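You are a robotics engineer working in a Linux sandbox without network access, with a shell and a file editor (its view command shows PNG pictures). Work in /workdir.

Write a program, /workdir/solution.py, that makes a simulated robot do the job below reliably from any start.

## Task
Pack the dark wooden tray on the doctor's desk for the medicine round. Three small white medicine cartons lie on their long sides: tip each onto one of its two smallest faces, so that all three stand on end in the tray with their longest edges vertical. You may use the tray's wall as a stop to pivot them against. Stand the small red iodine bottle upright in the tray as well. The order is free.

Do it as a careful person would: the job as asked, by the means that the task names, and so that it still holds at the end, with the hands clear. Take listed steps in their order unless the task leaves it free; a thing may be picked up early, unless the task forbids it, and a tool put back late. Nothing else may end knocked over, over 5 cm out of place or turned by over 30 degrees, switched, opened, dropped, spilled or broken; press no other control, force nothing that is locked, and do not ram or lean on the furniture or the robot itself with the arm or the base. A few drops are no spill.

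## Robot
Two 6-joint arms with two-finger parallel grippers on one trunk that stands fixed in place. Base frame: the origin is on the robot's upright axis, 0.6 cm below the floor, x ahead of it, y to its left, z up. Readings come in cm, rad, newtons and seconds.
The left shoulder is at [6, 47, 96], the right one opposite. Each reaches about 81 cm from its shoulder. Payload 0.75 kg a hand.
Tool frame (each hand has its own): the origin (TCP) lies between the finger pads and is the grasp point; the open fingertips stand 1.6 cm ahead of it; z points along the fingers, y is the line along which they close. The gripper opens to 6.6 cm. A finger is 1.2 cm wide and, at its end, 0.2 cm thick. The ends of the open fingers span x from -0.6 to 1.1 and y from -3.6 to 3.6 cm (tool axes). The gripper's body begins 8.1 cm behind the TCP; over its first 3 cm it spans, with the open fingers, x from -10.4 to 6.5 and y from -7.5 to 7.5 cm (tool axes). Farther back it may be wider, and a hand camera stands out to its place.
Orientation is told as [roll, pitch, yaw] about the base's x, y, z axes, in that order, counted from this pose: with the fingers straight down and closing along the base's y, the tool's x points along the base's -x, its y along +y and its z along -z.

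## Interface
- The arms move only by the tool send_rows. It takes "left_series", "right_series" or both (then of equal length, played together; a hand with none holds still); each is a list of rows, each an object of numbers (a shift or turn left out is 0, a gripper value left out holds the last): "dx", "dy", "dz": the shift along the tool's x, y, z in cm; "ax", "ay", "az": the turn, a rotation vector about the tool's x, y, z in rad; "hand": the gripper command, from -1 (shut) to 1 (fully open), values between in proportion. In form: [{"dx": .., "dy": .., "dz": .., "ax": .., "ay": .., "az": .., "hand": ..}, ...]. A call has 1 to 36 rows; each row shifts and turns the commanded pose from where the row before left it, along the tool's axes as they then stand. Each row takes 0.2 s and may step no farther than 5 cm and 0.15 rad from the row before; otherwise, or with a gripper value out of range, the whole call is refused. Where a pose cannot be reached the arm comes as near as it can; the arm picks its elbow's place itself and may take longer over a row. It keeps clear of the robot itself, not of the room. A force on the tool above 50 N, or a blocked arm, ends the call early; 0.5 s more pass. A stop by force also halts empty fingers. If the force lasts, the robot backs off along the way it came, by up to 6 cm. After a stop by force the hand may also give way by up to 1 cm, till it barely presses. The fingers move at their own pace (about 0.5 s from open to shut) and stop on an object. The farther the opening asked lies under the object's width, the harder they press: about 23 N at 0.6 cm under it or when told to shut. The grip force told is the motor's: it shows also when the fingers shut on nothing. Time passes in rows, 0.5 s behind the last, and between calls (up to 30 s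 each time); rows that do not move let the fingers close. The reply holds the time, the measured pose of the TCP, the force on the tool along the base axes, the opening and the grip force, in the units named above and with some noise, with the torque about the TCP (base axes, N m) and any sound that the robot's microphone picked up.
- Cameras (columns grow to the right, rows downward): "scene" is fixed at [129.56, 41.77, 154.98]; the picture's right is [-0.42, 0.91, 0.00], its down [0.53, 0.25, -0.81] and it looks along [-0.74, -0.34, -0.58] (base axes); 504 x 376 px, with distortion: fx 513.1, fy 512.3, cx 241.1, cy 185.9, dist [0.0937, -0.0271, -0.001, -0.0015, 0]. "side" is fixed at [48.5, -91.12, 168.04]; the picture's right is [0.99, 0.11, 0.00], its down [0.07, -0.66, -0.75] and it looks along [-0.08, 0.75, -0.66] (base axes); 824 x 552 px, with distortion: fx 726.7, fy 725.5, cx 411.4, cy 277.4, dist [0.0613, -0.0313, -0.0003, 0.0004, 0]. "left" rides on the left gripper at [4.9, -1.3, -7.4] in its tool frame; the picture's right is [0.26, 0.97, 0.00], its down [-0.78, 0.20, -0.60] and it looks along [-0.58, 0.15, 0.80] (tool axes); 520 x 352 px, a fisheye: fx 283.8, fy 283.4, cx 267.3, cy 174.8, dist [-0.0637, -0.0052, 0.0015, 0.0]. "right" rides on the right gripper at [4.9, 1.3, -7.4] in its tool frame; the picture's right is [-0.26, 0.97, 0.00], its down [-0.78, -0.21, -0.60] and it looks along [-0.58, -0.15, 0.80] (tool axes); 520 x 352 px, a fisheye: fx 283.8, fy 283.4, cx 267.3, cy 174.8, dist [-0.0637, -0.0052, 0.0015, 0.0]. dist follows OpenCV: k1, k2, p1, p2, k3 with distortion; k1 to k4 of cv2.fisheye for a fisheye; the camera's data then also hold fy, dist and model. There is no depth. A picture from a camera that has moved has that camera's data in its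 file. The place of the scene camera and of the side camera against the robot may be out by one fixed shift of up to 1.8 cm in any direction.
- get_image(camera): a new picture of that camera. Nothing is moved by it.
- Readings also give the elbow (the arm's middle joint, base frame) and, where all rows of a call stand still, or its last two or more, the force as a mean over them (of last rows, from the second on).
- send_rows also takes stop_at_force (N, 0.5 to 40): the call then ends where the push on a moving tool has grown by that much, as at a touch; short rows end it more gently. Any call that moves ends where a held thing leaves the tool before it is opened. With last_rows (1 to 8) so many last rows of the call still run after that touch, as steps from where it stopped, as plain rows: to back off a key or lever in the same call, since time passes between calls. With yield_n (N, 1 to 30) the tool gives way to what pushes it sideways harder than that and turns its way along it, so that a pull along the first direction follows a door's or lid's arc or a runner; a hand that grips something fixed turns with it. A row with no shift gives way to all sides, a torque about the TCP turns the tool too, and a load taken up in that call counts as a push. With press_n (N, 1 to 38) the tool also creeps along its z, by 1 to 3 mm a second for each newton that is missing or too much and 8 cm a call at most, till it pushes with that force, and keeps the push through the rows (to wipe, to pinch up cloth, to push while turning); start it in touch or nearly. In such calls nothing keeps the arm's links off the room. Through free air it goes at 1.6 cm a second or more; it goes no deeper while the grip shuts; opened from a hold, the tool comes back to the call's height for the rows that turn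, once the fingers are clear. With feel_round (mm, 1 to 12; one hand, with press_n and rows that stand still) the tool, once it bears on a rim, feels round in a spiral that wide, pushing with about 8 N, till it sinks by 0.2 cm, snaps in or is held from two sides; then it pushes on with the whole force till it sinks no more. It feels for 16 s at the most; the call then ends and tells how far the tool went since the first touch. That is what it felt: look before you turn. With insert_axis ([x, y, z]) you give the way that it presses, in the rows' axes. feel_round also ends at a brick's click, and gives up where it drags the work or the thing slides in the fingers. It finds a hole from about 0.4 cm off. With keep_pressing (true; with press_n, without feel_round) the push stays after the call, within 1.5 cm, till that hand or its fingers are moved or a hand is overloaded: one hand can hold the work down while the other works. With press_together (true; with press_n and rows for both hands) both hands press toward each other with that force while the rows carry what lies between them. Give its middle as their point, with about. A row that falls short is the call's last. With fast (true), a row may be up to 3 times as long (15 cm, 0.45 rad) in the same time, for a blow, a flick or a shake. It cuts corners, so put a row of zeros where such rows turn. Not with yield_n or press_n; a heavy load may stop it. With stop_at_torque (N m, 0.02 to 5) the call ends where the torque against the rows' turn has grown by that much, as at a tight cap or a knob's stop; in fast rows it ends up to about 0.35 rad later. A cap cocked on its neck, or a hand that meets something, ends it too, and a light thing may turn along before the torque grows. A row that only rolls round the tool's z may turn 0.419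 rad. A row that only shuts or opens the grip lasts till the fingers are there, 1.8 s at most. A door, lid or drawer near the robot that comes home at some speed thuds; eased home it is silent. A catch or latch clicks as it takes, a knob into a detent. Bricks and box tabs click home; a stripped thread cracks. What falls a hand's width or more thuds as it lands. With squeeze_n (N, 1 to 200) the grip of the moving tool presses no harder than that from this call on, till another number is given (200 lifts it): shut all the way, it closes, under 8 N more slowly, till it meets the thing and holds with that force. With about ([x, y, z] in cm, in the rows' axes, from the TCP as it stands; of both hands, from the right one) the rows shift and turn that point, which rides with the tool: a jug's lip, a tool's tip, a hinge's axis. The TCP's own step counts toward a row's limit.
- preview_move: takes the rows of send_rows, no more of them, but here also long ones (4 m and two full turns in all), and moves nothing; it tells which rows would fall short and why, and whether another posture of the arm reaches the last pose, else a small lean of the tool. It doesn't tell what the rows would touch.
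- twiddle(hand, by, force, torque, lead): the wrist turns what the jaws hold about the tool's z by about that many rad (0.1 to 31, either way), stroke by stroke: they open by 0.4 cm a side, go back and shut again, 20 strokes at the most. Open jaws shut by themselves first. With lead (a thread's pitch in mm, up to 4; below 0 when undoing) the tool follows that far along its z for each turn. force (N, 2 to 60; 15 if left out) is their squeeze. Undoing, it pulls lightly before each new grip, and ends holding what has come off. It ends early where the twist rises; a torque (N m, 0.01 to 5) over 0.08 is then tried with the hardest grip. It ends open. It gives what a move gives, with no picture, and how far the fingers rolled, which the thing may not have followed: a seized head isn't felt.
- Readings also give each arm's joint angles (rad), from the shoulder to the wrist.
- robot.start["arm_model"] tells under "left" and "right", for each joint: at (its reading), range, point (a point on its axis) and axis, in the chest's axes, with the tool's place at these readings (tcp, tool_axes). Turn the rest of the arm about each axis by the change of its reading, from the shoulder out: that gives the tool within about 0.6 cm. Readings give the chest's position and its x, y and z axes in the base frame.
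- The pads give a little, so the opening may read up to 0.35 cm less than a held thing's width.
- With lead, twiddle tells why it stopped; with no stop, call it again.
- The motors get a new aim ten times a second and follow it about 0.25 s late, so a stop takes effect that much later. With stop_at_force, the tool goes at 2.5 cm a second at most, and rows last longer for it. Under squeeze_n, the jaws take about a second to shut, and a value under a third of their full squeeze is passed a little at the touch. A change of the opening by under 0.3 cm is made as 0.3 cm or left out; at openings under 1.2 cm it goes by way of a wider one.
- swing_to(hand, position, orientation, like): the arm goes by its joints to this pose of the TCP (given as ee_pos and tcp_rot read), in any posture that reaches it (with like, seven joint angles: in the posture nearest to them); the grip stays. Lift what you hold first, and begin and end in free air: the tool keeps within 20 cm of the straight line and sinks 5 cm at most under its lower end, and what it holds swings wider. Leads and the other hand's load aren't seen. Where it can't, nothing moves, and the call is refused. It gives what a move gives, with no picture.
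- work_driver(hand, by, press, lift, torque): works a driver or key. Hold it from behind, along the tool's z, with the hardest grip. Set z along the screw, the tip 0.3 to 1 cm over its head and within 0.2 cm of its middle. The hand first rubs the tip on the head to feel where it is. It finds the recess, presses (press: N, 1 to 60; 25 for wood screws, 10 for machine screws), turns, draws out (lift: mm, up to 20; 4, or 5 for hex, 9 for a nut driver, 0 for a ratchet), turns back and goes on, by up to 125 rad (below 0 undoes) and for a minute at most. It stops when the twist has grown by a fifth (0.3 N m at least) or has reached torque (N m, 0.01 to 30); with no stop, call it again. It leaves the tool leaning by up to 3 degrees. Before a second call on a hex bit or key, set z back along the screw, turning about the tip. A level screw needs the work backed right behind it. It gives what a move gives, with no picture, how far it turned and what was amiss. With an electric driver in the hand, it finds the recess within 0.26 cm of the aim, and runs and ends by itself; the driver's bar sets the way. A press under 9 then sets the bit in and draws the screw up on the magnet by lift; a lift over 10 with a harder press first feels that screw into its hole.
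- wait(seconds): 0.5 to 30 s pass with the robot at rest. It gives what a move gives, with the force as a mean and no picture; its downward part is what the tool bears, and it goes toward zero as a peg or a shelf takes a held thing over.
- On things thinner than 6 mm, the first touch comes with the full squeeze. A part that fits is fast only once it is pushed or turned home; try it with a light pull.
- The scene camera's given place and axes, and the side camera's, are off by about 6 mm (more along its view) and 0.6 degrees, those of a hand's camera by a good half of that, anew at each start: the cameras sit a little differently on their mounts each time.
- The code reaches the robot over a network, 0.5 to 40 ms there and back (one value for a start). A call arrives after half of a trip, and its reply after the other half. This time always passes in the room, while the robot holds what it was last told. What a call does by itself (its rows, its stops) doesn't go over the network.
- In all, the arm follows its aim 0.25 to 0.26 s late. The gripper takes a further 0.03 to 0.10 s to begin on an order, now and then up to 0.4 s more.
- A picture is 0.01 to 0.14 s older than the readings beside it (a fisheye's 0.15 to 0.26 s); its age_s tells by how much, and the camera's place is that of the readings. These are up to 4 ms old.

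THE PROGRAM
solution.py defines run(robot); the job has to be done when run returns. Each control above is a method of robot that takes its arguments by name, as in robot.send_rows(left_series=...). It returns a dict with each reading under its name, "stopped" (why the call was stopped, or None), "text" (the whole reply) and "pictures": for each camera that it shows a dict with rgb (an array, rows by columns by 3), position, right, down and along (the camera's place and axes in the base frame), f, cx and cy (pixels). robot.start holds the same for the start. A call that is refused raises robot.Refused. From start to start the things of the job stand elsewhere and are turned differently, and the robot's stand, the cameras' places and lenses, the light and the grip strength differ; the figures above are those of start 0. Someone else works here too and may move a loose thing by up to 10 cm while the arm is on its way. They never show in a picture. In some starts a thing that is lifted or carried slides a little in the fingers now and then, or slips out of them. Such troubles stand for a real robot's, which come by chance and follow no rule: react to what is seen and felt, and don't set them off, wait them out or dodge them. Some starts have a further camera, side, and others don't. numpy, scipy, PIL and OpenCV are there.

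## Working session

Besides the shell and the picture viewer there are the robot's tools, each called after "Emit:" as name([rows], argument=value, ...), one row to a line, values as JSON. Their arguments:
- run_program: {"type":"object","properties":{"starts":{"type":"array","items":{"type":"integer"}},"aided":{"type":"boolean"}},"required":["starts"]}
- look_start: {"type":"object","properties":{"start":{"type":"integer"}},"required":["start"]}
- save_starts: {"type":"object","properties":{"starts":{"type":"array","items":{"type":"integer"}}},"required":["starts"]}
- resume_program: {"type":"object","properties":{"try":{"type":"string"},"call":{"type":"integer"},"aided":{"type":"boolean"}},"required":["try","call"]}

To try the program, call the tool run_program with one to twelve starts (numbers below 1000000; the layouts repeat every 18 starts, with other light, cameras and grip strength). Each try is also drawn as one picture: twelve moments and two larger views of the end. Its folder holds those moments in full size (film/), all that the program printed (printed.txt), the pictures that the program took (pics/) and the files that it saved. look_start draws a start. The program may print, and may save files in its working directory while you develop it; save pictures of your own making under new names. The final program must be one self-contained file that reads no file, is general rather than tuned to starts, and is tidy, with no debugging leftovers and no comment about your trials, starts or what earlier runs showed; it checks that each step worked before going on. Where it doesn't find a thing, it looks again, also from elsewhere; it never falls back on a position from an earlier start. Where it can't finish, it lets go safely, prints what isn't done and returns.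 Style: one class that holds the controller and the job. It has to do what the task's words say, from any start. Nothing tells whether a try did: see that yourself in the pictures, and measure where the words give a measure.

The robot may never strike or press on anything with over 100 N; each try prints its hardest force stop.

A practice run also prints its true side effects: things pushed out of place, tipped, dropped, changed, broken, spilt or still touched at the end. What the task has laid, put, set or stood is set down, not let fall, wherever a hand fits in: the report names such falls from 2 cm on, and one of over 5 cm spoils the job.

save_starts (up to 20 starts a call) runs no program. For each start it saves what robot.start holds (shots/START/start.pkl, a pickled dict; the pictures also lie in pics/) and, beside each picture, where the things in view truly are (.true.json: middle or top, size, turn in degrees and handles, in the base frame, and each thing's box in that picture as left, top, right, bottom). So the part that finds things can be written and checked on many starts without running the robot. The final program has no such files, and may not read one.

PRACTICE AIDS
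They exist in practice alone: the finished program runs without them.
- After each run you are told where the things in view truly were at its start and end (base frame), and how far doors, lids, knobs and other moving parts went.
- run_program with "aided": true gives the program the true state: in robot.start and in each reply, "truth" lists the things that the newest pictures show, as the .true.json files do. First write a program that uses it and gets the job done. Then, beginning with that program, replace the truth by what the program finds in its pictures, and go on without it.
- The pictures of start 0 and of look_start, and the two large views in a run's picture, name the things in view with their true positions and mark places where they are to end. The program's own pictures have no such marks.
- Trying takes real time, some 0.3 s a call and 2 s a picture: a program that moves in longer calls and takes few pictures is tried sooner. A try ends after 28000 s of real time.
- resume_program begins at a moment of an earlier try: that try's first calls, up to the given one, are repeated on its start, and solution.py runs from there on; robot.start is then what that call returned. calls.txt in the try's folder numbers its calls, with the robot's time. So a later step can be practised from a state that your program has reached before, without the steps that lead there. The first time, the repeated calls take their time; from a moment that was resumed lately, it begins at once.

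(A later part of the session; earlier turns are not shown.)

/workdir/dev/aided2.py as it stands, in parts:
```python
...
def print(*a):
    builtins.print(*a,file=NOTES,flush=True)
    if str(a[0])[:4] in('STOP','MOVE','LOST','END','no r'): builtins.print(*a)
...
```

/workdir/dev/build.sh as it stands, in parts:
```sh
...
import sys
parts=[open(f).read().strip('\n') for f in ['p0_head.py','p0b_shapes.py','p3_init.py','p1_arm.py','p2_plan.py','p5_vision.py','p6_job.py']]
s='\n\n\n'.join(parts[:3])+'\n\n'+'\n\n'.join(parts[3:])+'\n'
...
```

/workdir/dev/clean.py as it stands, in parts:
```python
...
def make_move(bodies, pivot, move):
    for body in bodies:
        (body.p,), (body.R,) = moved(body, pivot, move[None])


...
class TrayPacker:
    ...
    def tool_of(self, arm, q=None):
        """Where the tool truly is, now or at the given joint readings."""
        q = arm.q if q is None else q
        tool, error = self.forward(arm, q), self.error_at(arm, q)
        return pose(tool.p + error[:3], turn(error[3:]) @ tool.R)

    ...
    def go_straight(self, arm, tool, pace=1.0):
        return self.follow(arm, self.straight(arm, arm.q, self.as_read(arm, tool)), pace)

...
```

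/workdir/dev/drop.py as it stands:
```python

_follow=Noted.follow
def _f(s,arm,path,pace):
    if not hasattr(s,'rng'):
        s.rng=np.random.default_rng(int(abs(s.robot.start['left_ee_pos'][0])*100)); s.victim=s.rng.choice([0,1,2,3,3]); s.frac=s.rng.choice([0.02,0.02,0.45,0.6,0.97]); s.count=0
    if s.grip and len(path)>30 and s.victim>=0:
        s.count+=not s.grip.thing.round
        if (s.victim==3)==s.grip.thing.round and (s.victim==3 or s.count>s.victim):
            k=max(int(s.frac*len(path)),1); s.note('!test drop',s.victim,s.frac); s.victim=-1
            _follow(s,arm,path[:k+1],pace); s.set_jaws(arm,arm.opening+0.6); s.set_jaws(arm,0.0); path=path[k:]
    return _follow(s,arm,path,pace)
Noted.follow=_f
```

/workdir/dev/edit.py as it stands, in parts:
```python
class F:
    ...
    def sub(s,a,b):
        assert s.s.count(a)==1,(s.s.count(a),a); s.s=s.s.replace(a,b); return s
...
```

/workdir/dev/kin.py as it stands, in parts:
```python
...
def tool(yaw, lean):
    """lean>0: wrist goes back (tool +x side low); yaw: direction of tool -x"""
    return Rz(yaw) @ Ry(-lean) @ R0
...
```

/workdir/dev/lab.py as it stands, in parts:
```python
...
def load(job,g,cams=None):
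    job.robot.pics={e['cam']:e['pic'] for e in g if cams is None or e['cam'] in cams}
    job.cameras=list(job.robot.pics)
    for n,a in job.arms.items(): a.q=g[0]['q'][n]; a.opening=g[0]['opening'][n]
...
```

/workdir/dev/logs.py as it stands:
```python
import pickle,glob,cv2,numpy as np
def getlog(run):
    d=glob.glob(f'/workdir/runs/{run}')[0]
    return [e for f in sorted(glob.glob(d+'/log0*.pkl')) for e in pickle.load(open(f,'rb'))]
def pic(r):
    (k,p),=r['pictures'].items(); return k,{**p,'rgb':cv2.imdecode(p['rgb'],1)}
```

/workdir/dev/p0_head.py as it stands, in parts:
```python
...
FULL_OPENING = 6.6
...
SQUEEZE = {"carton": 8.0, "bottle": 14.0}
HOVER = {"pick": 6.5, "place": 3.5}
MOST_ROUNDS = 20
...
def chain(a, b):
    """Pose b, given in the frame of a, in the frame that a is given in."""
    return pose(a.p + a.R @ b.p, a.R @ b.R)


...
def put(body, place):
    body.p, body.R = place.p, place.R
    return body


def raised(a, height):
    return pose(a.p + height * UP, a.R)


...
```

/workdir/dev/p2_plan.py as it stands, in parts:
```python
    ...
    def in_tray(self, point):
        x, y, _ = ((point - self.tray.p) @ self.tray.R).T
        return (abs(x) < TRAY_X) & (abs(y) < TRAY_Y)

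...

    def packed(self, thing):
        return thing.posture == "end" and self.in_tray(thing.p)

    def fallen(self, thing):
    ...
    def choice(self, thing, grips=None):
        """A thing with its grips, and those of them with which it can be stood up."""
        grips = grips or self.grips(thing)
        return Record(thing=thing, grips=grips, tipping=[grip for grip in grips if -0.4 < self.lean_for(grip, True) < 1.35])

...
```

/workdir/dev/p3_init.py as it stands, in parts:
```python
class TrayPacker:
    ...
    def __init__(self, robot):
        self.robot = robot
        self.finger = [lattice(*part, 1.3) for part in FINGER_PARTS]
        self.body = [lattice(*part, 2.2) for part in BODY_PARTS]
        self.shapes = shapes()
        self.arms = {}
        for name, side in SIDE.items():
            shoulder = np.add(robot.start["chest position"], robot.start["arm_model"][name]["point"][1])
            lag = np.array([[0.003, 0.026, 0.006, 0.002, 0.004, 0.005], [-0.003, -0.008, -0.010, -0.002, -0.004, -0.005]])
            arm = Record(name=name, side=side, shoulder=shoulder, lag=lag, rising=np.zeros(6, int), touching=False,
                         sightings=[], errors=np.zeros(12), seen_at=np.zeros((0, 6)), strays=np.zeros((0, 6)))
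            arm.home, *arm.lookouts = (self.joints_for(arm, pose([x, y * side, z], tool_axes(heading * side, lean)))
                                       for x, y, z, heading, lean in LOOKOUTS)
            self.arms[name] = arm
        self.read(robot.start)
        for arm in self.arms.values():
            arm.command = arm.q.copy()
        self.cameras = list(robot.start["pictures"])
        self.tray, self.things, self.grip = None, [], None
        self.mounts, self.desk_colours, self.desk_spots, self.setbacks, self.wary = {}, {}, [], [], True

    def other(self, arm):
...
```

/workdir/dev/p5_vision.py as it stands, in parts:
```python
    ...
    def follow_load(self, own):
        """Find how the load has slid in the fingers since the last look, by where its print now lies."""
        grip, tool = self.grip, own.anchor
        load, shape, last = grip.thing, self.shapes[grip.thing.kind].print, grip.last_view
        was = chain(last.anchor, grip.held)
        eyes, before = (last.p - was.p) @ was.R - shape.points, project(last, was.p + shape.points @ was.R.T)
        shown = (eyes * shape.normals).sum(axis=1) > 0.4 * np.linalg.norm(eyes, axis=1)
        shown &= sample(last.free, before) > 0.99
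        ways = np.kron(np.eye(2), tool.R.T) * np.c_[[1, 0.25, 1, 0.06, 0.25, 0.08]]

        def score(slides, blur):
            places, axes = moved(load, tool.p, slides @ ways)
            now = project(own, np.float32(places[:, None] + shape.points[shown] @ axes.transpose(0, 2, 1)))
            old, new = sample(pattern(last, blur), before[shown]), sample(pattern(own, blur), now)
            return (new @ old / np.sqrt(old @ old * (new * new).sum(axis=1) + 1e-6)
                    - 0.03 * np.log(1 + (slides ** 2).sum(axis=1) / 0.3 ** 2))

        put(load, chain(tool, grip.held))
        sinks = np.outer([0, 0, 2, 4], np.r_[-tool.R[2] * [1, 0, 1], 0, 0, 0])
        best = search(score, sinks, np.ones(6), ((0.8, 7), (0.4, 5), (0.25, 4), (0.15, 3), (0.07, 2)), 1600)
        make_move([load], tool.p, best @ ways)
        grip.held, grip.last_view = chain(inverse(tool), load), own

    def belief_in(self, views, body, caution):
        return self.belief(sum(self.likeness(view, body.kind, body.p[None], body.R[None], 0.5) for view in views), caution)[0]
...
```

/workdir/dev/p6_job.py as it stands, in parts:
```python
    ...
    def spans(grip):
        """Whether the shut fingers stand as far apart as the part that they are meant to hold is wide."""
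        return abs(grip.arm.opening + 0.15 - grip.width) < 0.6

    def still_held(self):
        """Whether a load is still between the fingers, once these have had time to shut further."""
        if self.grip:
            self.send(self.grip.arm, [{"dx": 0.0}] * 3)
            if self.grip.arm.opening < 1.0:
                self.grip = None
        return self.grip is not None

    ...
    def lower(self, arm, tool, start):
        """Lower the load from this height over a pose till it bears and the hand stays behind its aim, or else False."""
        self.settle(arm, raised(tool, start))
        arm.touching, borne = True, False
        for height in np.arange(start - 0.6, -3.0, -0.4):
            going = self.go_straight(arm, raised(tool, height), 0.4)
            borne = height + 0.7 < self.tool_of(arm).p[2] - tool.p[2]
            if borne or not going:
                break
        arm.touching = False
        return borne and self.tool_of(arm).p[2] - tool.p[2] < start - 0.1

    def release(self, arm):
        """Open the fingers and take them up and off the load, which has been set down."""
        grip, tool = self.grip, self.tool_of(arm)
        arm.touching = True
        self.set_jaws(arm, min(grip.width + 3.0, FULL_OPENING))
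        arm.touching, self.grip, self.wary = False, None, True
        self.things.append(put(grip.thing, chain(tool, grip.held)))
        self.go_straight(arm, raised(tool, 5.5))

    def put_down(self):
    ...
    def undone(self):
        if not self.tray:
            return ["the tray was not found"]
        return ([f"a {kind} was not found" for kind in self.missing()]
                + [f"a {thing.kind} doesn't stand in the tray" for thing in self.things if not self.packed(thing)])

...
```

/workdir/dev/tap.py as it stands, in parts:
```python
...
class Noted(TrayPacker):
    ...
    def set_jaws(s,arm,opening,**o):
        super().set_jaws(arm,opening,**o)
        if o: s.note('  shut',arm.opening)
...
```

Emit:
run_program(starts=[55,59,60,61,62,63], aided=true)

```text
start 55: the program ran to its end; ended at 431 s after 267 calls; force stops 0; side effects: top iodine was dropped, not set down; iodine bottle was let fall 8 cm into its place; picture: runs/019_start55/film.png
truly, at the start (base frame, cm): medicine box middle [31.1, -12.3, 76.5], turned 124.0 degrees; wooden tray middle [54.8, 2.3, 77.2], turned -91.0 degrees; medicine box middle [32.1, -2.1, 76.5], turned -171.0 degrees; medicine box middle [38.0, 12.7, 76.5], turned 44.0 degrees; iodine bottle middle [50.0, 23.0, 78.3], turned -150.0 degrees; wooden tray top [54.8, 2.3, 75.3], turned -91.0 degrees; mouse mat middle [56.1, 2.9, 74.2], turned -161.0 degrees
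truly, at the end (base frame, cm): medicine box middle [56.8, -4.5, 79.2], turned -41.0 degrees; wooden tray middle [54.8, 2.3, 77.2], turned -91.0 degrees; medicine box middle [60.5, 5.5, 79.2], turned -41.0 degrees; medicine box middle [50.0, 2.1, 79.2], turned -41.0 degrees; iodine bottle middle [47.3, 15.5, 79.5], turned 172.0 degrees; wooden tray top [54.8, 2.3, 75.3], turned -91.0 degrees
truly, parts that move: desk upper drawer slides from 0 (shut) to 330 (open) mm: 0 at the start, 0 to 0 on the way, 0 at the end; keyboard nine key slides from 0 (shut) to 2 (open) mm: -0 at the start, -0 to -0 on the way, -0 at the end; keyboard eight key slides from 0 (shut) to 2 (open) mm: -0 at the start, -0 to -0 on the way, -0 at the end; keyboard six key slides from 0 (shut) to 2 (open) mm: -0 at the start, -0 to -0 on the way, -0 at the end; keyboard seven key slides from 0 (shut) to 2 (open) mm: -0 at the start, -0 to -0 on the way, -0 at the end; keyboard five key slides from 0 (shut) to 2 (open) mm: -0 at the start, -0 to -0 on the way, -0 at the end; keyboard three key slides from 0 (shut) to 2 (open) mm: -0 at the start, -0 to -0 on the way, -0 at the end; keyboard print key slides from 0 (shut) to 2 (open) mm: -0 at the start, -0 to -0 on the way, -0 at the end
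!slid [-0.3 -0.0  1.6] [1.6 7.5 0.5]
!pick failed 6.05
!slid [-0.2  0.1  0.7] [-0.7  8.8  0.2]
!test drop 3 0.6
All three cartons and the bottle stand in the tray.

start 59: the program ran to its end; ended at 438 s after 270 calls; force stops 0; side effects: none; picture: runs/019_start59/film.png
truly, at the start (base frame, cm): medicine box middle [28.0, -17.9, 77.0], turned 66.0 degrees; wooden tray middle [51.5, 0.7, 77.7], turned -92.0 degrees; medicine box middle [36.3, -1.3, 77.0], turned -96.0 degrees; medicine box middle [28.9, -5.5, 77.0], turned -145.0 degrees; iodine bottle middle [30.1, 22.2, 78.7], turned -171.0 degrees; wooden tray top [51.5, 0.7, 75.8], turned -92.0 degrees; mouse mat middle [52.8, 1.3, 74.6], turned -162.0 degrees; desk upper drawer middle [42.9, 10.0, 59.8], slid to 0.0 (shut 0.0, open 33.0); keyboard nine key middle [67.2, 10.2, 76.3], slid to -0.0 (shut 0.0, open 0.2); keyboard six key middle [67.3, 12.3, 76.2], slid to -0.0 (shut 0.0, open 0.2); keyboard three key middle [67.5, 14.4, 76.1], slid to -0.0 (shut 0.0, open 0.2); keyboard eight key middle [69.3, 10.0, 76.3], slid to -0.0 (shut 0.0, open 0.2); keyboard five key middle [69.4, 12.1, 76.2], slid to -0.0 (shut 0.0, open 0.2); keyboard two key middle [69.6, 14.2, 76.1], slid to -0.0 (shut 0.0, open 0.2); keyboard seven key middle [71.4, 9.9, 76.3], slid to -0.0 (shut 0.0, open 0.2)
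truly, at the end (base frame, cm): medicine box middle [46.5, -2.5, 79.7], turned 163.0 degrees; wooden tray middle [51.5, 0.7, 77.7], turned -92.0 degrees; medicine box middle [57.1, 3.6, 79.7], turned -17.0 degrees; medicine box middle [56.9, -6.5, 79.7], turned -17.0 degrees; iodine bottle middle [46.9, 7.4, 80.0], turned 101.0 degrees; wooden tray top [51.5, 0.7, 75.8], turned -92.0 degrees
truly, parts that move: desk upper drawer slides from 0 (shut) to 330 (open) mm: 0 at the start, 0 to 0 on the way, 0 at the end; keyboard nine key slides from 0 (shut) to 2 (open) mm: -0 at the start, -0 to -0 on the way, -0 at the end; keyboard six key slides from 0 (shut) to 2 (open) mm: -0 at the start, -0 to -0 on the way, -0 at the end; keyboard three key slides from 0 (shut) to 2 (open) mm: -0 at the start, -0 to -0 on the way, -0 at the end; keyboard eight key slides from 0 (shut) to 2 (open) mm: -0 at the start, -0 to -0 on the way, -0 at the end; keyboard five key slides from 0 (shut) to 2 (open) mm: -0 at the start, -0 to -0 on the way, -0 at the end; keyboard two key slides from 0 (shut) to 2 (open) mm: -0 at the start, -0 to -0 on the way, -0 at the end; keyboard seven key slides from 0 (shut) to 2 (open) mm: -0 at the start, -0 to -0 on the way, -0 at the end
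!test drop 3 0.45
All three cartons and the bottle stand in the tray.

start 60: the program ran to its end; ended at 371 s after 226 calls; force stops 0; side effects: none; picture: runs/019_start60/film.png
truly, at the start (base frame, cm): medicine box middle [42.3, -12.5, 76.7], turned 79.0 degrees; wooden tray middle [58.5, -2.3, 77.4], turned -95.0 degrees; medicine box middle [42.9, 1.0, 76.7], turned 63.0 degrees; medicine box middle [41.7, 11.4, 76.7], turned -144.0 degrees; iodine bottle middle [37.5, 20.3, 78.5], turned 8.0 degrees; wooden tray top [58.5, -2.3, 75.6], turned -95.0 degrees; mouse mat middle [59.9, -1.7, 74.4], turned -165.0 degrees
truly, at the end (base frame, cm): medicine box middle [51.4, -8.7, 79.4], turned 162.0 degrees; wooden tray middle [58.6, -2.3, 77.4], turned -95.0 degrees; medicine box middle [63.6, -5.7, 79.4], turned -18.0 degrees; medicine box middle [60.5, 1.0, 79.4], turned 162.0 degrees; iodine bottle middle [54.2, 4.8, 79.8], turned 72.0 degrees
truly, parts that move: desk upper drawer slides from 0 (shut) to 330 (open) mm: 0 at the start, 0 to 0 on the way, 0 at the end; keyboard nine key slides from 0 (shut) to 2 (open) mm: -0 at the start, -0 to -0 on the way, -0 at the end; keyboard six key slides from 0 (shut) to 2 (open) mm: -0 at the start, -0 to -0 on the way, -0 at the end; keyboard three key slides from 0 (shut) to 2 (open) mm: -0 at the start, -0 to -0 on the way, -0 at the end; keyboard eight key slides from 0 (shut) to 2 (open) mm: -0 at the start, -0 to -0 on the way, -0 at the end; keyboard five key slides from 0 (shut) to 2 (open) mm: -0 at the start, -0 to -0 on the way, -0 at the end; keyboard two key slides from 0 (shut) to 2 (open) mm: -0 at the start, -0 to -0 on the way, -0 at the end; keyboard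 seven key slides from 0 (shut) to 2 (open) mm: -0 at the start, -0 to -0 on the way, -0 at the end
!slid [-0.2  0.0  0.6] [0.2 9.9 0.1]
!test drop 2 0.97
All three cartons and the bottle stand in the tray.

start 61: the program ran to its end; ended at 380 s after 244 calls; force stops 0; side effects: none; picture: runs/019_start61/film.png
truly, at the start (base frame, cm): medicine box middle [35.2, -17.8, 77.5], turned -122.0 degrees; wooden tray middle [52.7, 4.6, 78.2], turned -83.0 degrees; medicine box middle [31.4, -5.2, 77.5], turned -54.0 degrees; medicine box middle [34.1, 5.0, 77.5], turned -53.0 degrees; iodine bottle middle [28.0, 15.4, 79.2], turned 120.0 degrees; wooden tray top [52.7, 4.6, 76.3], turned -83.0 degrees; mouse mat middle [53.9, 5.4, 75.1], turned -153.0 degrees; keyboard three key middle [66.3, 20.6, 76.6], slid to -0.0 (shut 0.0, open 0.2); keyboard six key middle [66.5, 18.5, 76.7], slid to -0.0 (shut 0.0, open 0.2); keyboard nine key middle [66.7, 16.4, 76.8], slid to -0.0 (shut 0.0, open 0.2); keyboard two key middle [68.4, 20.8, 76.6], slid to -0.0 (shut 0.0, open 0.2); keyboard five key middle [68.6, 18.7, 76.7], slid to -0.0 (shut 0.0, open 0.2); keyboard eight key middle [68.8, 16.6, 76.8], slid to -0.0 (shut 0.0, open 0.2); pen middle [67.5, 28.6, 75.5], turned -173.0 degrees; keyboard zero key middle [70.3, 23.1, 76.5], slid to -0.0 (shut 0.0, open 0.2); keyboard one key middle [70.5, 21.0, 76.6], slid to -0.0 (shut 0.0, open 0.2)
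truly, at the end (base frame, cm): medicine box middle [48.4, 0.7, 80.2], turned -16.0 degrees; wooden tray middle [52.9, 4.4, 78.2], turned -83.0 degrees; medicine box middle [59.2, -1.5, 80.2], turned 164.0 degrees; medicine box middle [54.6, 7.9, 80.2], turned 164.0 degrees; iodine bottle middle [43.2, 14.0, 80.5], turned -165.0 degrees; wooden tray top [52.9, 4.4, 76.3], turned -83.0 degrees
truly, parts that move: keyboard three key slides from 0 (shut) to 2 (open) mm: -0 at the start, -0 to -0 on the way, -0 at the end; keyboard six key slides from 0 (shut) to 2 (open) mm: -0 at the start, -0 to -0 on the way, -0 at the end; keyboard nine key slides from 0 (shut) to 2 (open) mm: -0 at the start, -0 to -0 on the way, -0 at the end; keyboard two key slides from 0 (shut) to 2 (open) mm: -0 at the start, -0 to -0 on the way, -0 at the end; keyboard five key slides from 0 (shut) to 2 (open) mm: -0 at the start, -0 to -0 on the way, -0 at the end; keyboard eight key slides from 0 (shut) to 2 (open) mm: -0 at the start, -0 to -0 on the way, -0 at the end; keyboard zero key slides from 0 (shut) to 2 (open) mm: -0 at the start, -0 to -0 on the way, -0 at the end; keyboard one key slides from 0 (shut) to 2 (open) mm: -0 at the start, -0 to -0 on the way, -0 at the end
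!test drop 3 0.6
!stop stopped in row 4 (left hand): the held thing left the tool; the commanded pose is now the measured one [ 0.0 -1.0  1.0 -1.0 -0.0  0.0]
!slid [1.0 0.7 2.1] [ 1.1 -4.5  0.5]
!stop stopped in row 4 (left hand): the held thing left the tool; the commanded pose is now the measured one [-0.0 -2.0 -1.0  0.0  0.0  0.0]
!unsettled [-0.7  0.3 -2.1] 2.2
!not borne [-0.0  0.1 -3.0] [-17.5, 17.0, 16.3]
All three cartons and the bottle stand in the tray.

start 62: the program ran to its end; ended at 463 s after 276 calls; force stops 0; side effects: none; picture: runs/019_start62/film.png
truly, at the start (base frame, cm): medicine box middle [38.4, -21.6, 76.9], turned -176.0 degrees; wooden tray middle [58.2, -8.4, 77.6], turned -96.0 degrees; medicine box middle [38.4, -12.7, 76.9], turned 5.0 degrees; medicine box middle [37.6, -2.1, 76.9], turned 38.0 degrees; iodine bottle middle [41.8, 7.3, 78.7], turned 127.0 degrees; wooden tray top [58.2, -8.4, 75.8], turned -96.0 degrees; mouse mat middle [59.6, -7.9, 74.6], turned -166.0 degrees
truly, at the end (base frame, cm): medicine box middle [61.2, -1.5, 79.6], turned -155.0 degrees; wooden tray middle [58.2, -8.4, 77.6], turned -96.0 degrees; medicine box middle [53.7, -7.0, 79.6], turned 25.0 degrees; medicine box middle [63.8, -12.2, 79.6], turned 25.0 degrees; iodine bottle middle [52.8, -14.4, 80.0], turned -115.0 degrees; wooden tray top [58.2, -8.4, 75.8], turned -96.0 degrees
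truly, parts that move: desk upper drawer slides from 0 (shut) to 330 (open) mm: 0 at the start, 0 to 0 on the way, 0 at the end; keyboard nine key slides from 0 (shut) to 2 (open) mm: -0 at the start, -0 to -0 on the way, -0 at the end; keyboard six key slides from 0 (shut) to 2 (open) mm: -0 at the start, -0 to -0 on the way, -0 at the end; keyboard three key slides from 0 (shut) to 2 (open) mm: -0 at the start, -0 to -0 on the way, -0 at the end; keyboard eight key slides from 0 (shut) to 2 (open) mm: -0 at the start, -0 to -0 on the way, -0 at the end; keyboard five key slides from 0 (shut) to 2 (open) mm: -0 at the start, -0 to -0 on the way, -0 at the end; keyboard two key slides from 0 (shut) to 2 (open) mm: -0 at the start, -0 to -0 on the way, -0 at the end; keyboard seven key slides from 0 (shut) to 2 (open) mm: -0 at the start, -0 to -0 on the way, -0 at the end
!test drop 3 0.02
All three cartons and the bottle stand in the tray.

start 63: the program ran to its end; ended at 506 s after 316 calls; force stops 0; side effects: none; picture: runs/019_start63/film.png
truly, at the start (base frame, cm): medicine box middle [33.9, -17.7, 76.3], turned -66.0 degrees; wooden tray middle [50.7, -0.2, 77.0], turned -87.0 degrees; medicine box middle [30.1, -8.5, 76.3], turned -130.0 degrees; medicine box middle [30.4, 2.9, 76.3], turned 114.0 degrees; iodine bottle middle [25.4, 19.5, 78.0], turned -137.0 degrees; wooden tray top [50.7, -0.2, 75.1], turned -87.0 degrees; keyboard three key middle [65.4, 14.8, 75.4], slid to -0.0 (shut 0.0, open 0.2); keyboard six key middle [65.4, 12.7, 75.5], slid to -0.0 (shut 0.0, open 0.2); keyboard nine key middle [65.5, 10.6, 75.6], slid to -0.0 (shut 0.0, open 0.2); keyboard two key middle [67.5, 14.9, 75.4], slid to -0.0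 (shut 0.0, open 0.2); keyboard five key middle [67.5, 12.8, 75.5], slid to -0.0 (shut 0.0, open 0.2); keyboard eight key middle [67.5, 10.7, 75.6], slid to -0.0 (shut 0.0, open 0.2); pen middle [67.1, 22.7, 74.3], turned -177.0 degrees; keyboard zero key middle [69.5, 17.0, 75.3], slid to -0.0 (shut 0.0, open 0.2); keyboard one key middle [69.6, 14.9, 75.4], slid to -0.0 (shut 0.0, open 0.2); keyboard four key middle [69.6, 12.8, 75.5], slid to -0.0 (shut 0.0, open 0.2)
truly, at the end (base frame, cm): medicine box middle [46.1, -6.9, 79.0], turned -2.0 degrees; wooden tray middle [50.7, -0.2, 77.0], turned -87.0 degrees; medicine box middle [56.2, 7.3, 79.0], turned -2.0 degrees; medicine box middle [56.9, -3.0, 79.0], turned -2.0 degrees; iodine bottle middle [45.2, 3.2, 79.3], turned -129.0 degrees
truly, parts that move: keyboard three key slides from 0 (shut) to 2 (open) mm: -0 at the start, -0 to -0 on the way, -0 at the end; keyboard six key slides from 0 (shut) to 2 (open) mm: -0 at the start, -0 to -0 on the way, -0 at the end; keyboard nine key slides from 0 (shut) to 2 (open) mm: -0 at the start, -0 to -0 on the way, -0 at the end; keyboard two key slides from 0 (shut) to 2 (open) mm: -0 at the start, -0 to -0 on the way, -0 at the end; keyboard five key slides from 0 (shut) to 2 (open) mm: -0 at the start, -0 to -0 on the way, -0 at the end; keyboard eight key slides from 0 (shut) to 2 (open) mm: -0 at the start, -0 to -0 on the way, -0 at the end; keyboard zero key slides from 0 (shut) to 2 (open) mm: -0 at the start, -0 to -0 on the way, -0 at the end; keyboard one key slides from 0 (shut) to 2 (open) mm: -0 at the start, -0 to -0 on the way, -0 at the end
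!slid [-1.0 -0.1  2.0] [  3.5 -16.0   0.5]
!pick failed 6.04
!slid [-0.0 -0.0  0.3] [-0.2  8.4  0.0]
!test drop 3 0.02
All three cartons and the bottle stand in the tray.
```

```bash
cd /workdir/dev; grep -B3 -A16 'test drop' ../runs/019_start61/notes.txt | cut -c1-170; for s in 59 60 62 63; do echo; grep -A16 'test drop' ../runs/019_start$s/notes.txt | grep -v settle | grep -v 'carton end' | cut -c1-130; done; grep -B3 -A12 '!slid' ../runs/019_start63/notes.txt | head -17| cut -c1-130; python - <<'E'
from logs import *
L=getlog('019_start61')
for i,(n,k,r) in enumerate(L):
    if n=='send_rows' and 192<i<230: print(i,len(k['left_series']) if 'left_series' in k else '',r['left_ee_pos'],r['left_opening'],r['left_gripper_force'],r['left_ft_force'],r.get('sound'),(r['stopped'] or '')[:20])
E
```

```text
[140]   shut 3.75
[144]   slide [ 0.1 -0.0 -0.1] [ 0.0 -0.9  0.0]
[144] plan 1s bottle end left held [-0.1 -0.0 -1.4] open 6.6 endlean 9 m 0.0 room 1.9 [-5.0  7.0] head -41
[144] !test drop 3 0.6
[147] !stop stopped in row 4 (left hand): the held thing left the tool; the commanded pose is now the measured one [ 0.0 -1.0  1.0 -1.0 -0.0  0.0]
[153] !slid [1.0 0.7 2.1] [ 1.1 -4.5  0.5]
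[153]   track 4 by [-0.4 -0.8 -0.0] 1.0 bel 0.02 0.03 0.00 err [ 1.5 -1.2  3.1] tilt 0 h 8.5 foot 1.3
[153] plan 1s bottle end left held [0.9 0.6 0.7] open 6.6 endlean 5 m 0.0 room 1.9 [-5.0  7.0] head -41
[159]   slide [ 0.0  0.0 -0.1] [-0.1  0.3  0.2]
[159]   track 4 by [-0.1  0.0 -0.1] 0.1 bel 0.02 0.01 -0.00 err [ 1.8 -1.3  2.7] tilt 8 h 9.3 foot 1.1
[161]     settle [0.1 0.1 0.1] 0.1
[163] !stop stopped in row 4 (left hand): the held thing left the tool; the commanded pose is now the measured one [-0.0 -2.0 -1.0  0.0  0.0  0.0]
[163] !unsettled [-0.7  0.3 -2.1] 2.2
[173] !not borne [-0.0  0.1 -3.0] [-17.5, 17.0, 16.3]
[191] survey 11s [52.9  4.4 74.5]
[191]      carton side [-20.1 -20.1] bel 0.57 err [ 0.2 -0.2 -0.0] tilt 0 h 5.0 foot 0.0
[191]      carton end [ 5.6 -6.6] bel 0.56 err [ 0.0  0.0 -0.0] tilt 90 h 7.8 foot 1.3
[191]      carton end [2.1 3.3] bel 0.55 err [-0.0  0.1  0.0] tilt 90 h 7.8 foot 1.3
[191]      bottle end [-8.5 10.8] bel 0.49 err [-0.0  0.1  0.1] tilt 0 h 8.5 foot 1.3
[191] plan 0s carton side right held [1.4 0.0 1.7] open 6.6 endlean 70 m -0.4 room 1.7 [-5.0 -3.5] head 18

[198] !test drop 3 0.45
[220] survey 11s [51.2  0.4 74.5]
[220]      bottle side [-19.2  21.5] bel 0.52 err [-0.0  0.0 -0.0] tilt 90 h 4.7 foot -0.4
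[220] plan 0s bottle side left held [0.2 0.0 0.6] open 6.6 endlean 46 m -0.1 room 3.1 [-5.0  7.0] head 1
[226]   track 4 by [-0.3  0.1 -0.2] 0.7 bel 0.00 0.00 0.01 0.03 err [-0.0  0.0 -0.0] tilt 90 h 4.7 foot -0.4
[231]   track 4 by [-0.2 -0.1 -0.1] 0.4 bel 0.00 0.00 0.01 0.02 err [-0.0  0.0 -0.1] tilt 90 h 4.7 foot -0.4
[233]   shut 3.85
[237]   slide [-0.1  0.0 -0.1] [-0.0 -0.8  0.4]
[237] plan 0s bottle side left held [-0.0  0.0  0.4] open 6.6 endlean 45 m -0.1 room 3.1 [-5.0  7.0] head 1
[244]   slide [0.0 0.0 0.0] [0.1 0.3 0.2]

[149] !test drop 2 0.97
[172] survey 11s [58.6 -1.6 74.2]
[172]      bottle end [-22.7  20.7] bel 0.46 err [ 0.1  0.0 -0.0] tilt 0 h 8.5 foot 0.0
[172] plan 0s bottle end left held [-0.4  0.0 -1.1] open 6.6 endlean 22 m 0.0 room 6.6 [-5.0  7.0] head -26
[178]   track 4 by [ 0.1 -0.1  0.3] 0.6 bel 0.00 0.01 0.03 0.01 err [0.1 0.0 0.1] tilt 0 h 8.5 foot 0.0
[185]   track 4 by [-0.1  0.2 -0.0] 0.2 bel 0.01 0.01 0.04 0.02 err [ 0.2 -0.0  0.2] tilt 0 h 8.5 foot 0.0
[189]   shut 3.73
[193]   slide [-0.1 -0.0 -0.0] [-0.3 -0.2 -0.5]
[193] plan 0s bottle end left held [-0.5 -0.0 -1.0] open 6.6 endlean 22 m 0.0 room 6.6 [-5.0  7.0] head -26
[199]   slide [ 0.0  0.1 -0.0] [-0.2  0.5  0.6]

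[202] !test drop 3 0.02
[224] survey 11s [57.9 -8.7 74.2]
[224]      bottle side [-21.6   7.2] bel 0.56 err [-0.0  0.0 -0.0] tilt 90 h 4.9 foot -0.5
[224] plan 0s bottle side right held [0.3 0.0 0.5] open 6.6 endlean 62 m -0.9 room 5.4 [-5.0 -7.0] head -10
[230]   track 4 by [ 0.3 -0.0  0.0] 0.6 bel 0.00 0.01 0.17 0.00 err [-0.0  0.0 -0.0] tilt 90 h 4.9 foot -0.5
[237]   track 4 by [ 0.0  0.0 -0.0] 0.3 bel 0.00 0.00 0.19 0.00 err [ 0.0  0.0 -0.0] tilt 90 h 4.9 foot -0.5
[240]   shut 3.71
[244]   slide [ 0.0 -0.0 -0.1] [ 0.0 -0.5 -0.5]
[244] plan 0s bottle side right held [ 0.3 -0.0  0.5] open 6.6 endlean 61 m -0.9 room 5.4 [-5.0 -7.0] head -10
[251]   slide [-0.0 -0.0 -0.0] [ 0.0 -0.9 -0.1]

[244] !test drop 3 0.02
[266] survey 12s [50.5  0.2 72.8]
[266]      bottle side [-17.8  20.9] bel 0.52 err [-0.1 -0.0  0.1] tilt 90 h 5.6 foot -0.8
[266] plan 0s bottle side left held [0.4 0.0 0.4] open 6.6 endlean 70 m 0.0 room 0.6 [-5.0  7.0] head -1
[272]   track 4 by [-0.3  0.8 -0.4] 0.5 bel -0.00 0.04 0.01 0.04 err [-0.1 -0.0  0.1] tilt 90 h 5.6 foot -0.8
[278]   track 4 by [ 0.0  0.1 -0.1] 0.2 bel 0.00 0.07 0.01 0.03 err [-0.0  0.0  0.2] tilt 90 h 5.6 foot -0.8
[281]   shut 3.64
[285]   slide [ 0.1 -0.0 -0.0] [ 0.1 -0.4  0.0]
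[285] plan 0s bottle side left held [ 0.5 -0.0  0.4] open 6.6 endlean 70 m 0.0 room 0.6 [-5.0  3.5] head -3
[292]   slide [-0.1  0.0  0.0] [ 0.2 -1.2  0.7]
[83]     settle [-0.1 -0.2 -0.0] 1.1
[84]     settle [-0.1 -0.1 -0.2] 0.6
[85]   shut 2.92
[89] !slid [-1.0 -0.1  2.0] [  3.5 -16.0   0.5]
[91]     settle [-0.1  0.1 -0.1] 0.7
[96]   lowered [ 0.2 -0.4  1.0] [-11.1, 18.5, 8.6]
[98] !pick failed 6.04
[115] survey 11s [50.3 -0.4 73.7]
[115]      carton end [ 5.9 -3.2] bel 0.53 err [-0.1 -0.0 -0.2] tilt 90 h 7.8 foot 1.3
[115]      carton side [-17.4 -16.8] bel 0.56 err [ 0.3 -0.2  0.1] tilt 0 h 5.0 foot 0.0
[115]      carton side [-20.6  -8.3] bel 0.49 err [ 0.3 -0.3  0.0] tilt 0 h 5.0 foot 0.0
[115]      bottle end [-24.4  20.8] bel 0.42 err [-0.1 -0.2  0.1] tilt 0 h 8.5 foot 0.0
[115] plan 3s carton side left held [-0.2  0.0  1.2] open 5.6 endlean 54 m -0.4 room 0.7 [5.5 7.0] head 6
[121]   track 4 by [-0.0  0.1  0.0] 0.2 bel -0.00 0.06 0.00 0.21 err [ 0.4 -0.3  0.1] tilt 0 h 5.0 foot 0.0
[122]     settle [ 0.2 -0.1 -0.0] 0.5
[124]     settle [-0.0 -0.4  0.1] 0.7
--
193  [21.9, 31.98, 109.01] 6.57 0.1 [6.5, -7.2, 9.7] None 
198  [21.9, 31.98, 109.01] 6.57 0.1 [7.2, -6.6, 8.5] None 
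199  [21.9, 31.98, 109.01] 6.57 0.1 [7.5, -6.0, 9.2] None 
204  [21.9, 31.98, 109.01] 6.57 0.2 [7.7, -6.2, 9.2] None 
205  [21.9, 31.98, 109.01] 6.57 0.1 [7.8, -6.2, 8.9] None 
206  [21.9, 31.98, 109.01] 6.57 0.0 [7.8, -5.5, 8.6] None 
208  [21.9, 31.98, 109.01] 6.57 0.1 [7.3, -5.7, 9.2] None 
209  [21.9, 31.98, 109.01] 6.57 0.1 [7.3, -5.7, 8.9] None 
211  [21.9, 31.98, 109.01] 6.57 0.1 [7.0, -5.0, 8.8] None 
212  [21.9, 31.98, 109.0] 6.57 0.1 [7.2, -5.1, 9.1] None 
213  [21.9, 31.98, 109.0] 6.57 0.1 [7.6, -5.7, 8.8] None 
218  [21.9, 31.98, 109.0] 6.57 0.1 [7.7, -5.9, 8.4] None 
219  [21.9, 31.98, 109.0] 6.57 0.0 [7.3, -5.1, 9.0] None 
220  [21.9, 31.98, 109.0] 6.57 0.0 [7.5, -6.1, 8.4] None 
221  [21.9, 31.98, 109.0] 6.57 0.1 [8.0, -5.9, 8.5] None 
222  [21.9, 31.98, 109.0] 6.57 0.0 [7.7, -5.9, 9.5] None 
223  [21.9, 31.98, 109.0] 6.57 0.2 [7.8, -5.1, 8.5] None 
224  [21.9, 31.98, 109.0] 6.57 0.1 [6.6, -5.6, 8.4] None 
225  [21.9, 31.98, 109.0] 6.57 0.2 [6.7, -4.6, 8.7] None 
226  [21.9, 31.98, 109.0] 6.57 0.1 [7.2, -6.5, 9.4] None 
227  [21.9, 31.98, 109.0] 6.57 0.1 [7.9, -5.3, 8.0] None 
228  [21.9, 31.98, 109.0] 6.57 0.0 [7.4, -5.9, 9.0] None 
229  [21.9, 31.98, 109.0] 6.57 0.1 [7.4, -5.7, 7.8] None 
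```

```bash
cd /workdir/dev; python - <<'E'
from logs import *
for nm,a,b in(('019_start61',143,176),('019_start62',202,210)):
  L=getlog(nm)
  for i,(n,k,r) in enumerate(L):
    if n=='send_rows' and a<i<b:
        s=[x for x in('left','right') if x+'_series' in k][0]; print(i,len(k[s+'_series']),r[s+'_ee_pos'],r[s+'_opening'],r[s+'_gripper_force'],r.get('sound'),(r['stopped'] or '')[30:60])
L=getlog('019_start61'); P=[pic(r) for n,k,r in L[150:160] if n=='get_image']
ims=[cv2.resize(p['rgb'],(440,300)) for k,p in P]
cv2.imwrite('../v/a.png',np.vstack([np.hstack(ims[i:i+4]) for i in(0,4)])[...,::-1])
E
```

```text
145 15 [40.49, 12.47, 85.79] 3.75 11.6 None 
146 4 [40.6, 12.49, 85.86] 4.34 0.0 None 
147 4 [40.67, 12.47, 85.87] 1.64 12.8 None the held thing left the tool; 
148 9 [46.91, 10.68, 83.9] 1.64 13.4 None 
149 3 [46.92, 10.67, 83.89] 1.61 12.2 None 
154 6 [46.77, 10.87, 83.82] 1.61 11.6 None 
155 3 [46.81, 10.83, 83.82] 1.61 11.7 None 
160 3 [46.83, 10.87, 83.97] 1.58 11.0 None 
161 3 [47.01, 10.86, 84.48] 1.58 11.1 None 
162 6 [47.37, 10.5, 83.74] 1.64 12.6 None 
163 6 [46.2, 11.06, 80.49] 0.0 25.9 None the held thing left the tool; 
164 7 [47.01, 10.68, 82.33] 0.0 25.7 None 
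165 5 [46.23, 11.39, 79.49] 0.0 26.2 None 
166 8 [47.0, 10.73, 81.5] 0.0 26.3 None 
167 5 [46.21, 11.45, 78.68] 0.0 26.2 None 
168 8 [47.04, 10.69, 80.61] 0.0 25.9 None 
169 5 [46.32, 11.4, 78.12] 0.0 26.2 None 
170 7 [47.03, 10.78, 79.89] 0.0 25.8 None 
171 5 [46.56, 11.16, 77.87] 0.0 26.2 None 
172 5 [46.74, 11.02, 78.72] 0.0 26.1 None 
173 4 [46.8, 10.94, 77.89] 0.0 26.0 None 
174 5 [46.99, 10.71, 81.29] 0.0 26.0 None 
175 30 [21.47, 32.51, 109.09] 0.0 25.3 None 
203 2 [41.82, 6.82, 82.06] 3.73 12.6 None 
204 4 [41.75, 6.96, 82.57] 4.33 0.0 None 
205 4 [41.76, 6.96, 82.57] 0.0 1.2 None 
206 30 [56.57, -15.04, 82.51] 0.0 1.1 None 
207 3 [56.53, -15.08, 82.34] 0.0 0.9 None 
208 4 [56.65, -14.98, 85.93] 0.0 1.1 None 
209 21 [21.64, -32.16, 109.41] 0.0 0.8 None 
```

View /workdir/v/a.png

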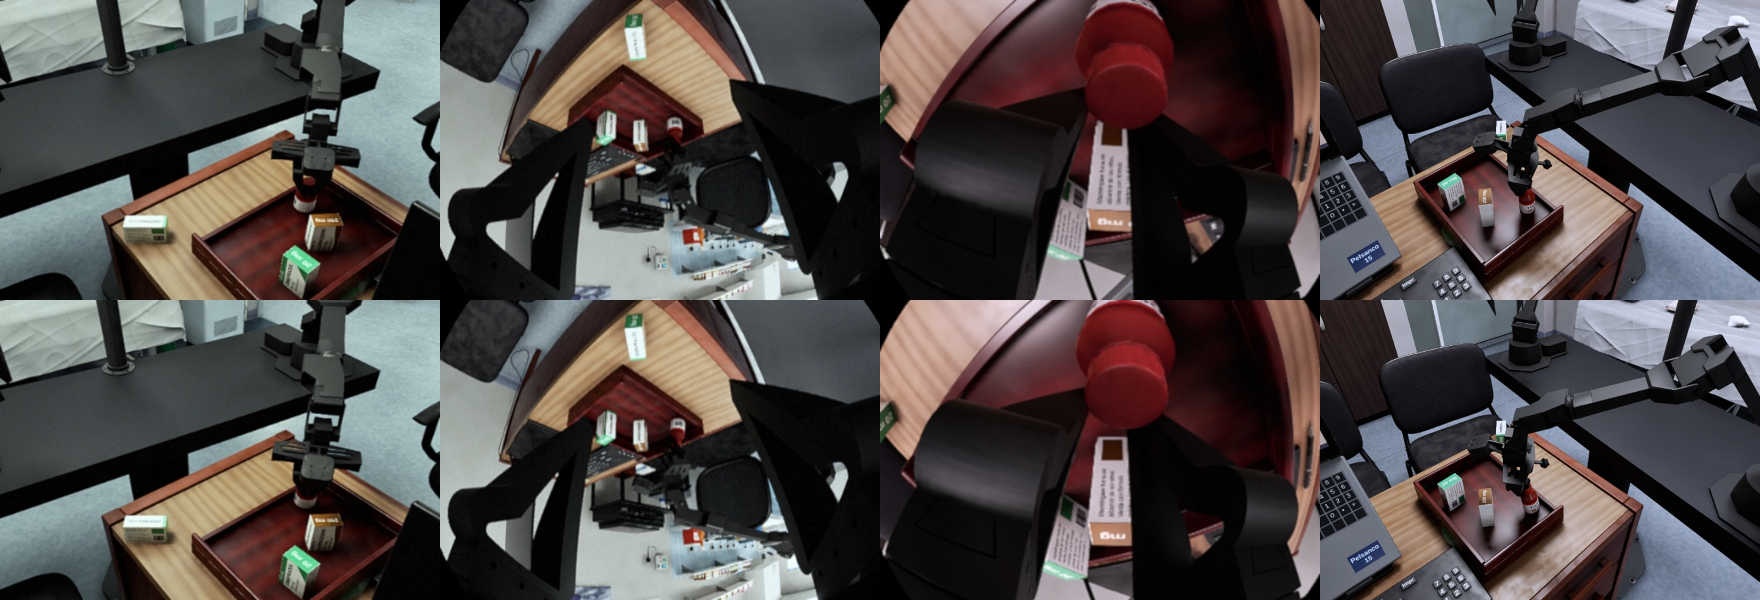

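```bash
cd /workdir/dev; python - <<'E'
from edit import F
with F('p5_vision.py') as f:
    f.sub('''        sinks = np.outer([0, 0, 2, 4], np.r_''','''        sinks = np.outer([0, 0, 1.5, 3], np.r_''')
    f.sub('''        make_move([load], tool.p, best @ ways)
''','''        make_move([load], tool.p, best @ ways)
        if load.round and not self.spans(grip):
            load.p = load.p - load.R[:, 2] * max(CAP_HOLD - (tool.p - load.p) @ load.R[:, 2], 0)
''')
with F('p0_head.py') as f:
    f.sub('''HOVER = {''','''# The opening under which the fingers hold nothing, and the TCP's height over a bottle's middle when they hold its cap.
EMPTY, CAP_HOLD = 1.0, 4.0
HOVER = {''')
with F('p6_job.py') as f:
    f.sub('''            if self.grip.arm.opening < 1.0:
                self.grip = None''','''            if self.grip.arm.opening < EMPTY:
                print(f"A {self.grip.thing.kind} slipped out of the fingers.")
                self.slipped.add(self.grip.thing.kind)
                self.grip = None''')
    f.sub('''            going = self.go_straight(arm, raised(tool, height), 0.4)
''','''            if self.tool_of(arm).p[2] - tool.p[2] < height:
                continue
            going = arm.opening > EMPTY and self.go_straight(arm, raised(tool, height), 0.4)
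''')
    f.sub('''        arm.touching = True
        self.set_jaws(arm, min(grip.width + 3.0, FULL_OPENING))
        arm.touching, self.grip, self.wary = False, None, True
        self.things.append(put(grip.thing, chain(tool, grip.held)))
''','''        self.set_jaws(arm, min(grip.width + 3.0, FULL_OPENING))
        self.grip, self.wary = None, True
        self.things.append(put(grip.thing, chain(tool, grip.held)))
        self.set_spots.append(grip.thing.p)
''')
with F('p3_init.py') as f:
    f.sub('''        self.mounts, self.desk_colours, self.desk_spots, self.setbacks, self.wary = {}, {}, [], [], True
''','''        self.mounts, self.desk_colours, self.wary = {}, {}, True
        self.desk_spots, self.set_spots, self.setbacks, self.slipped = [], [], [], set()
''')
with F('p2_plan.py') as f:
    f.sub('''    def packed(self, thing):
        return thing.posture == "end" and self.in_tray(thing.p)
''','''    def stands_in_tray(self, thing):
        return thing.posture == "end" and self.in_tray(thing.p)

    def packed(self, thing):
        """Whether a thing stands in the tray, and hasn't merely landed there after a slip."""
        set_down = any(np.linalg.norm(thing.p - spot) < 2.5 for spot in self.set_spots)
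        return self.stands_in_tray(thing) and (set_down or thing.kind not in self.slipped)
''')
with F('p6_job.py') as f:
    f.sub("if not self.packed(thing)])","if not self.stands_in_tray(thing)])")
with F('drop.py') as f:
    f.sub("s.rng.choice([0,1,2,3,3])","s.rng.choice([0,1,2])").sub("[0.02,0.02,0.45,0.6,0.97]","[0.35,0.45,0.55,0.62,0.7]")
E
./build.sh tap.py drop.py
```

```text
1422 ../solution.py
```

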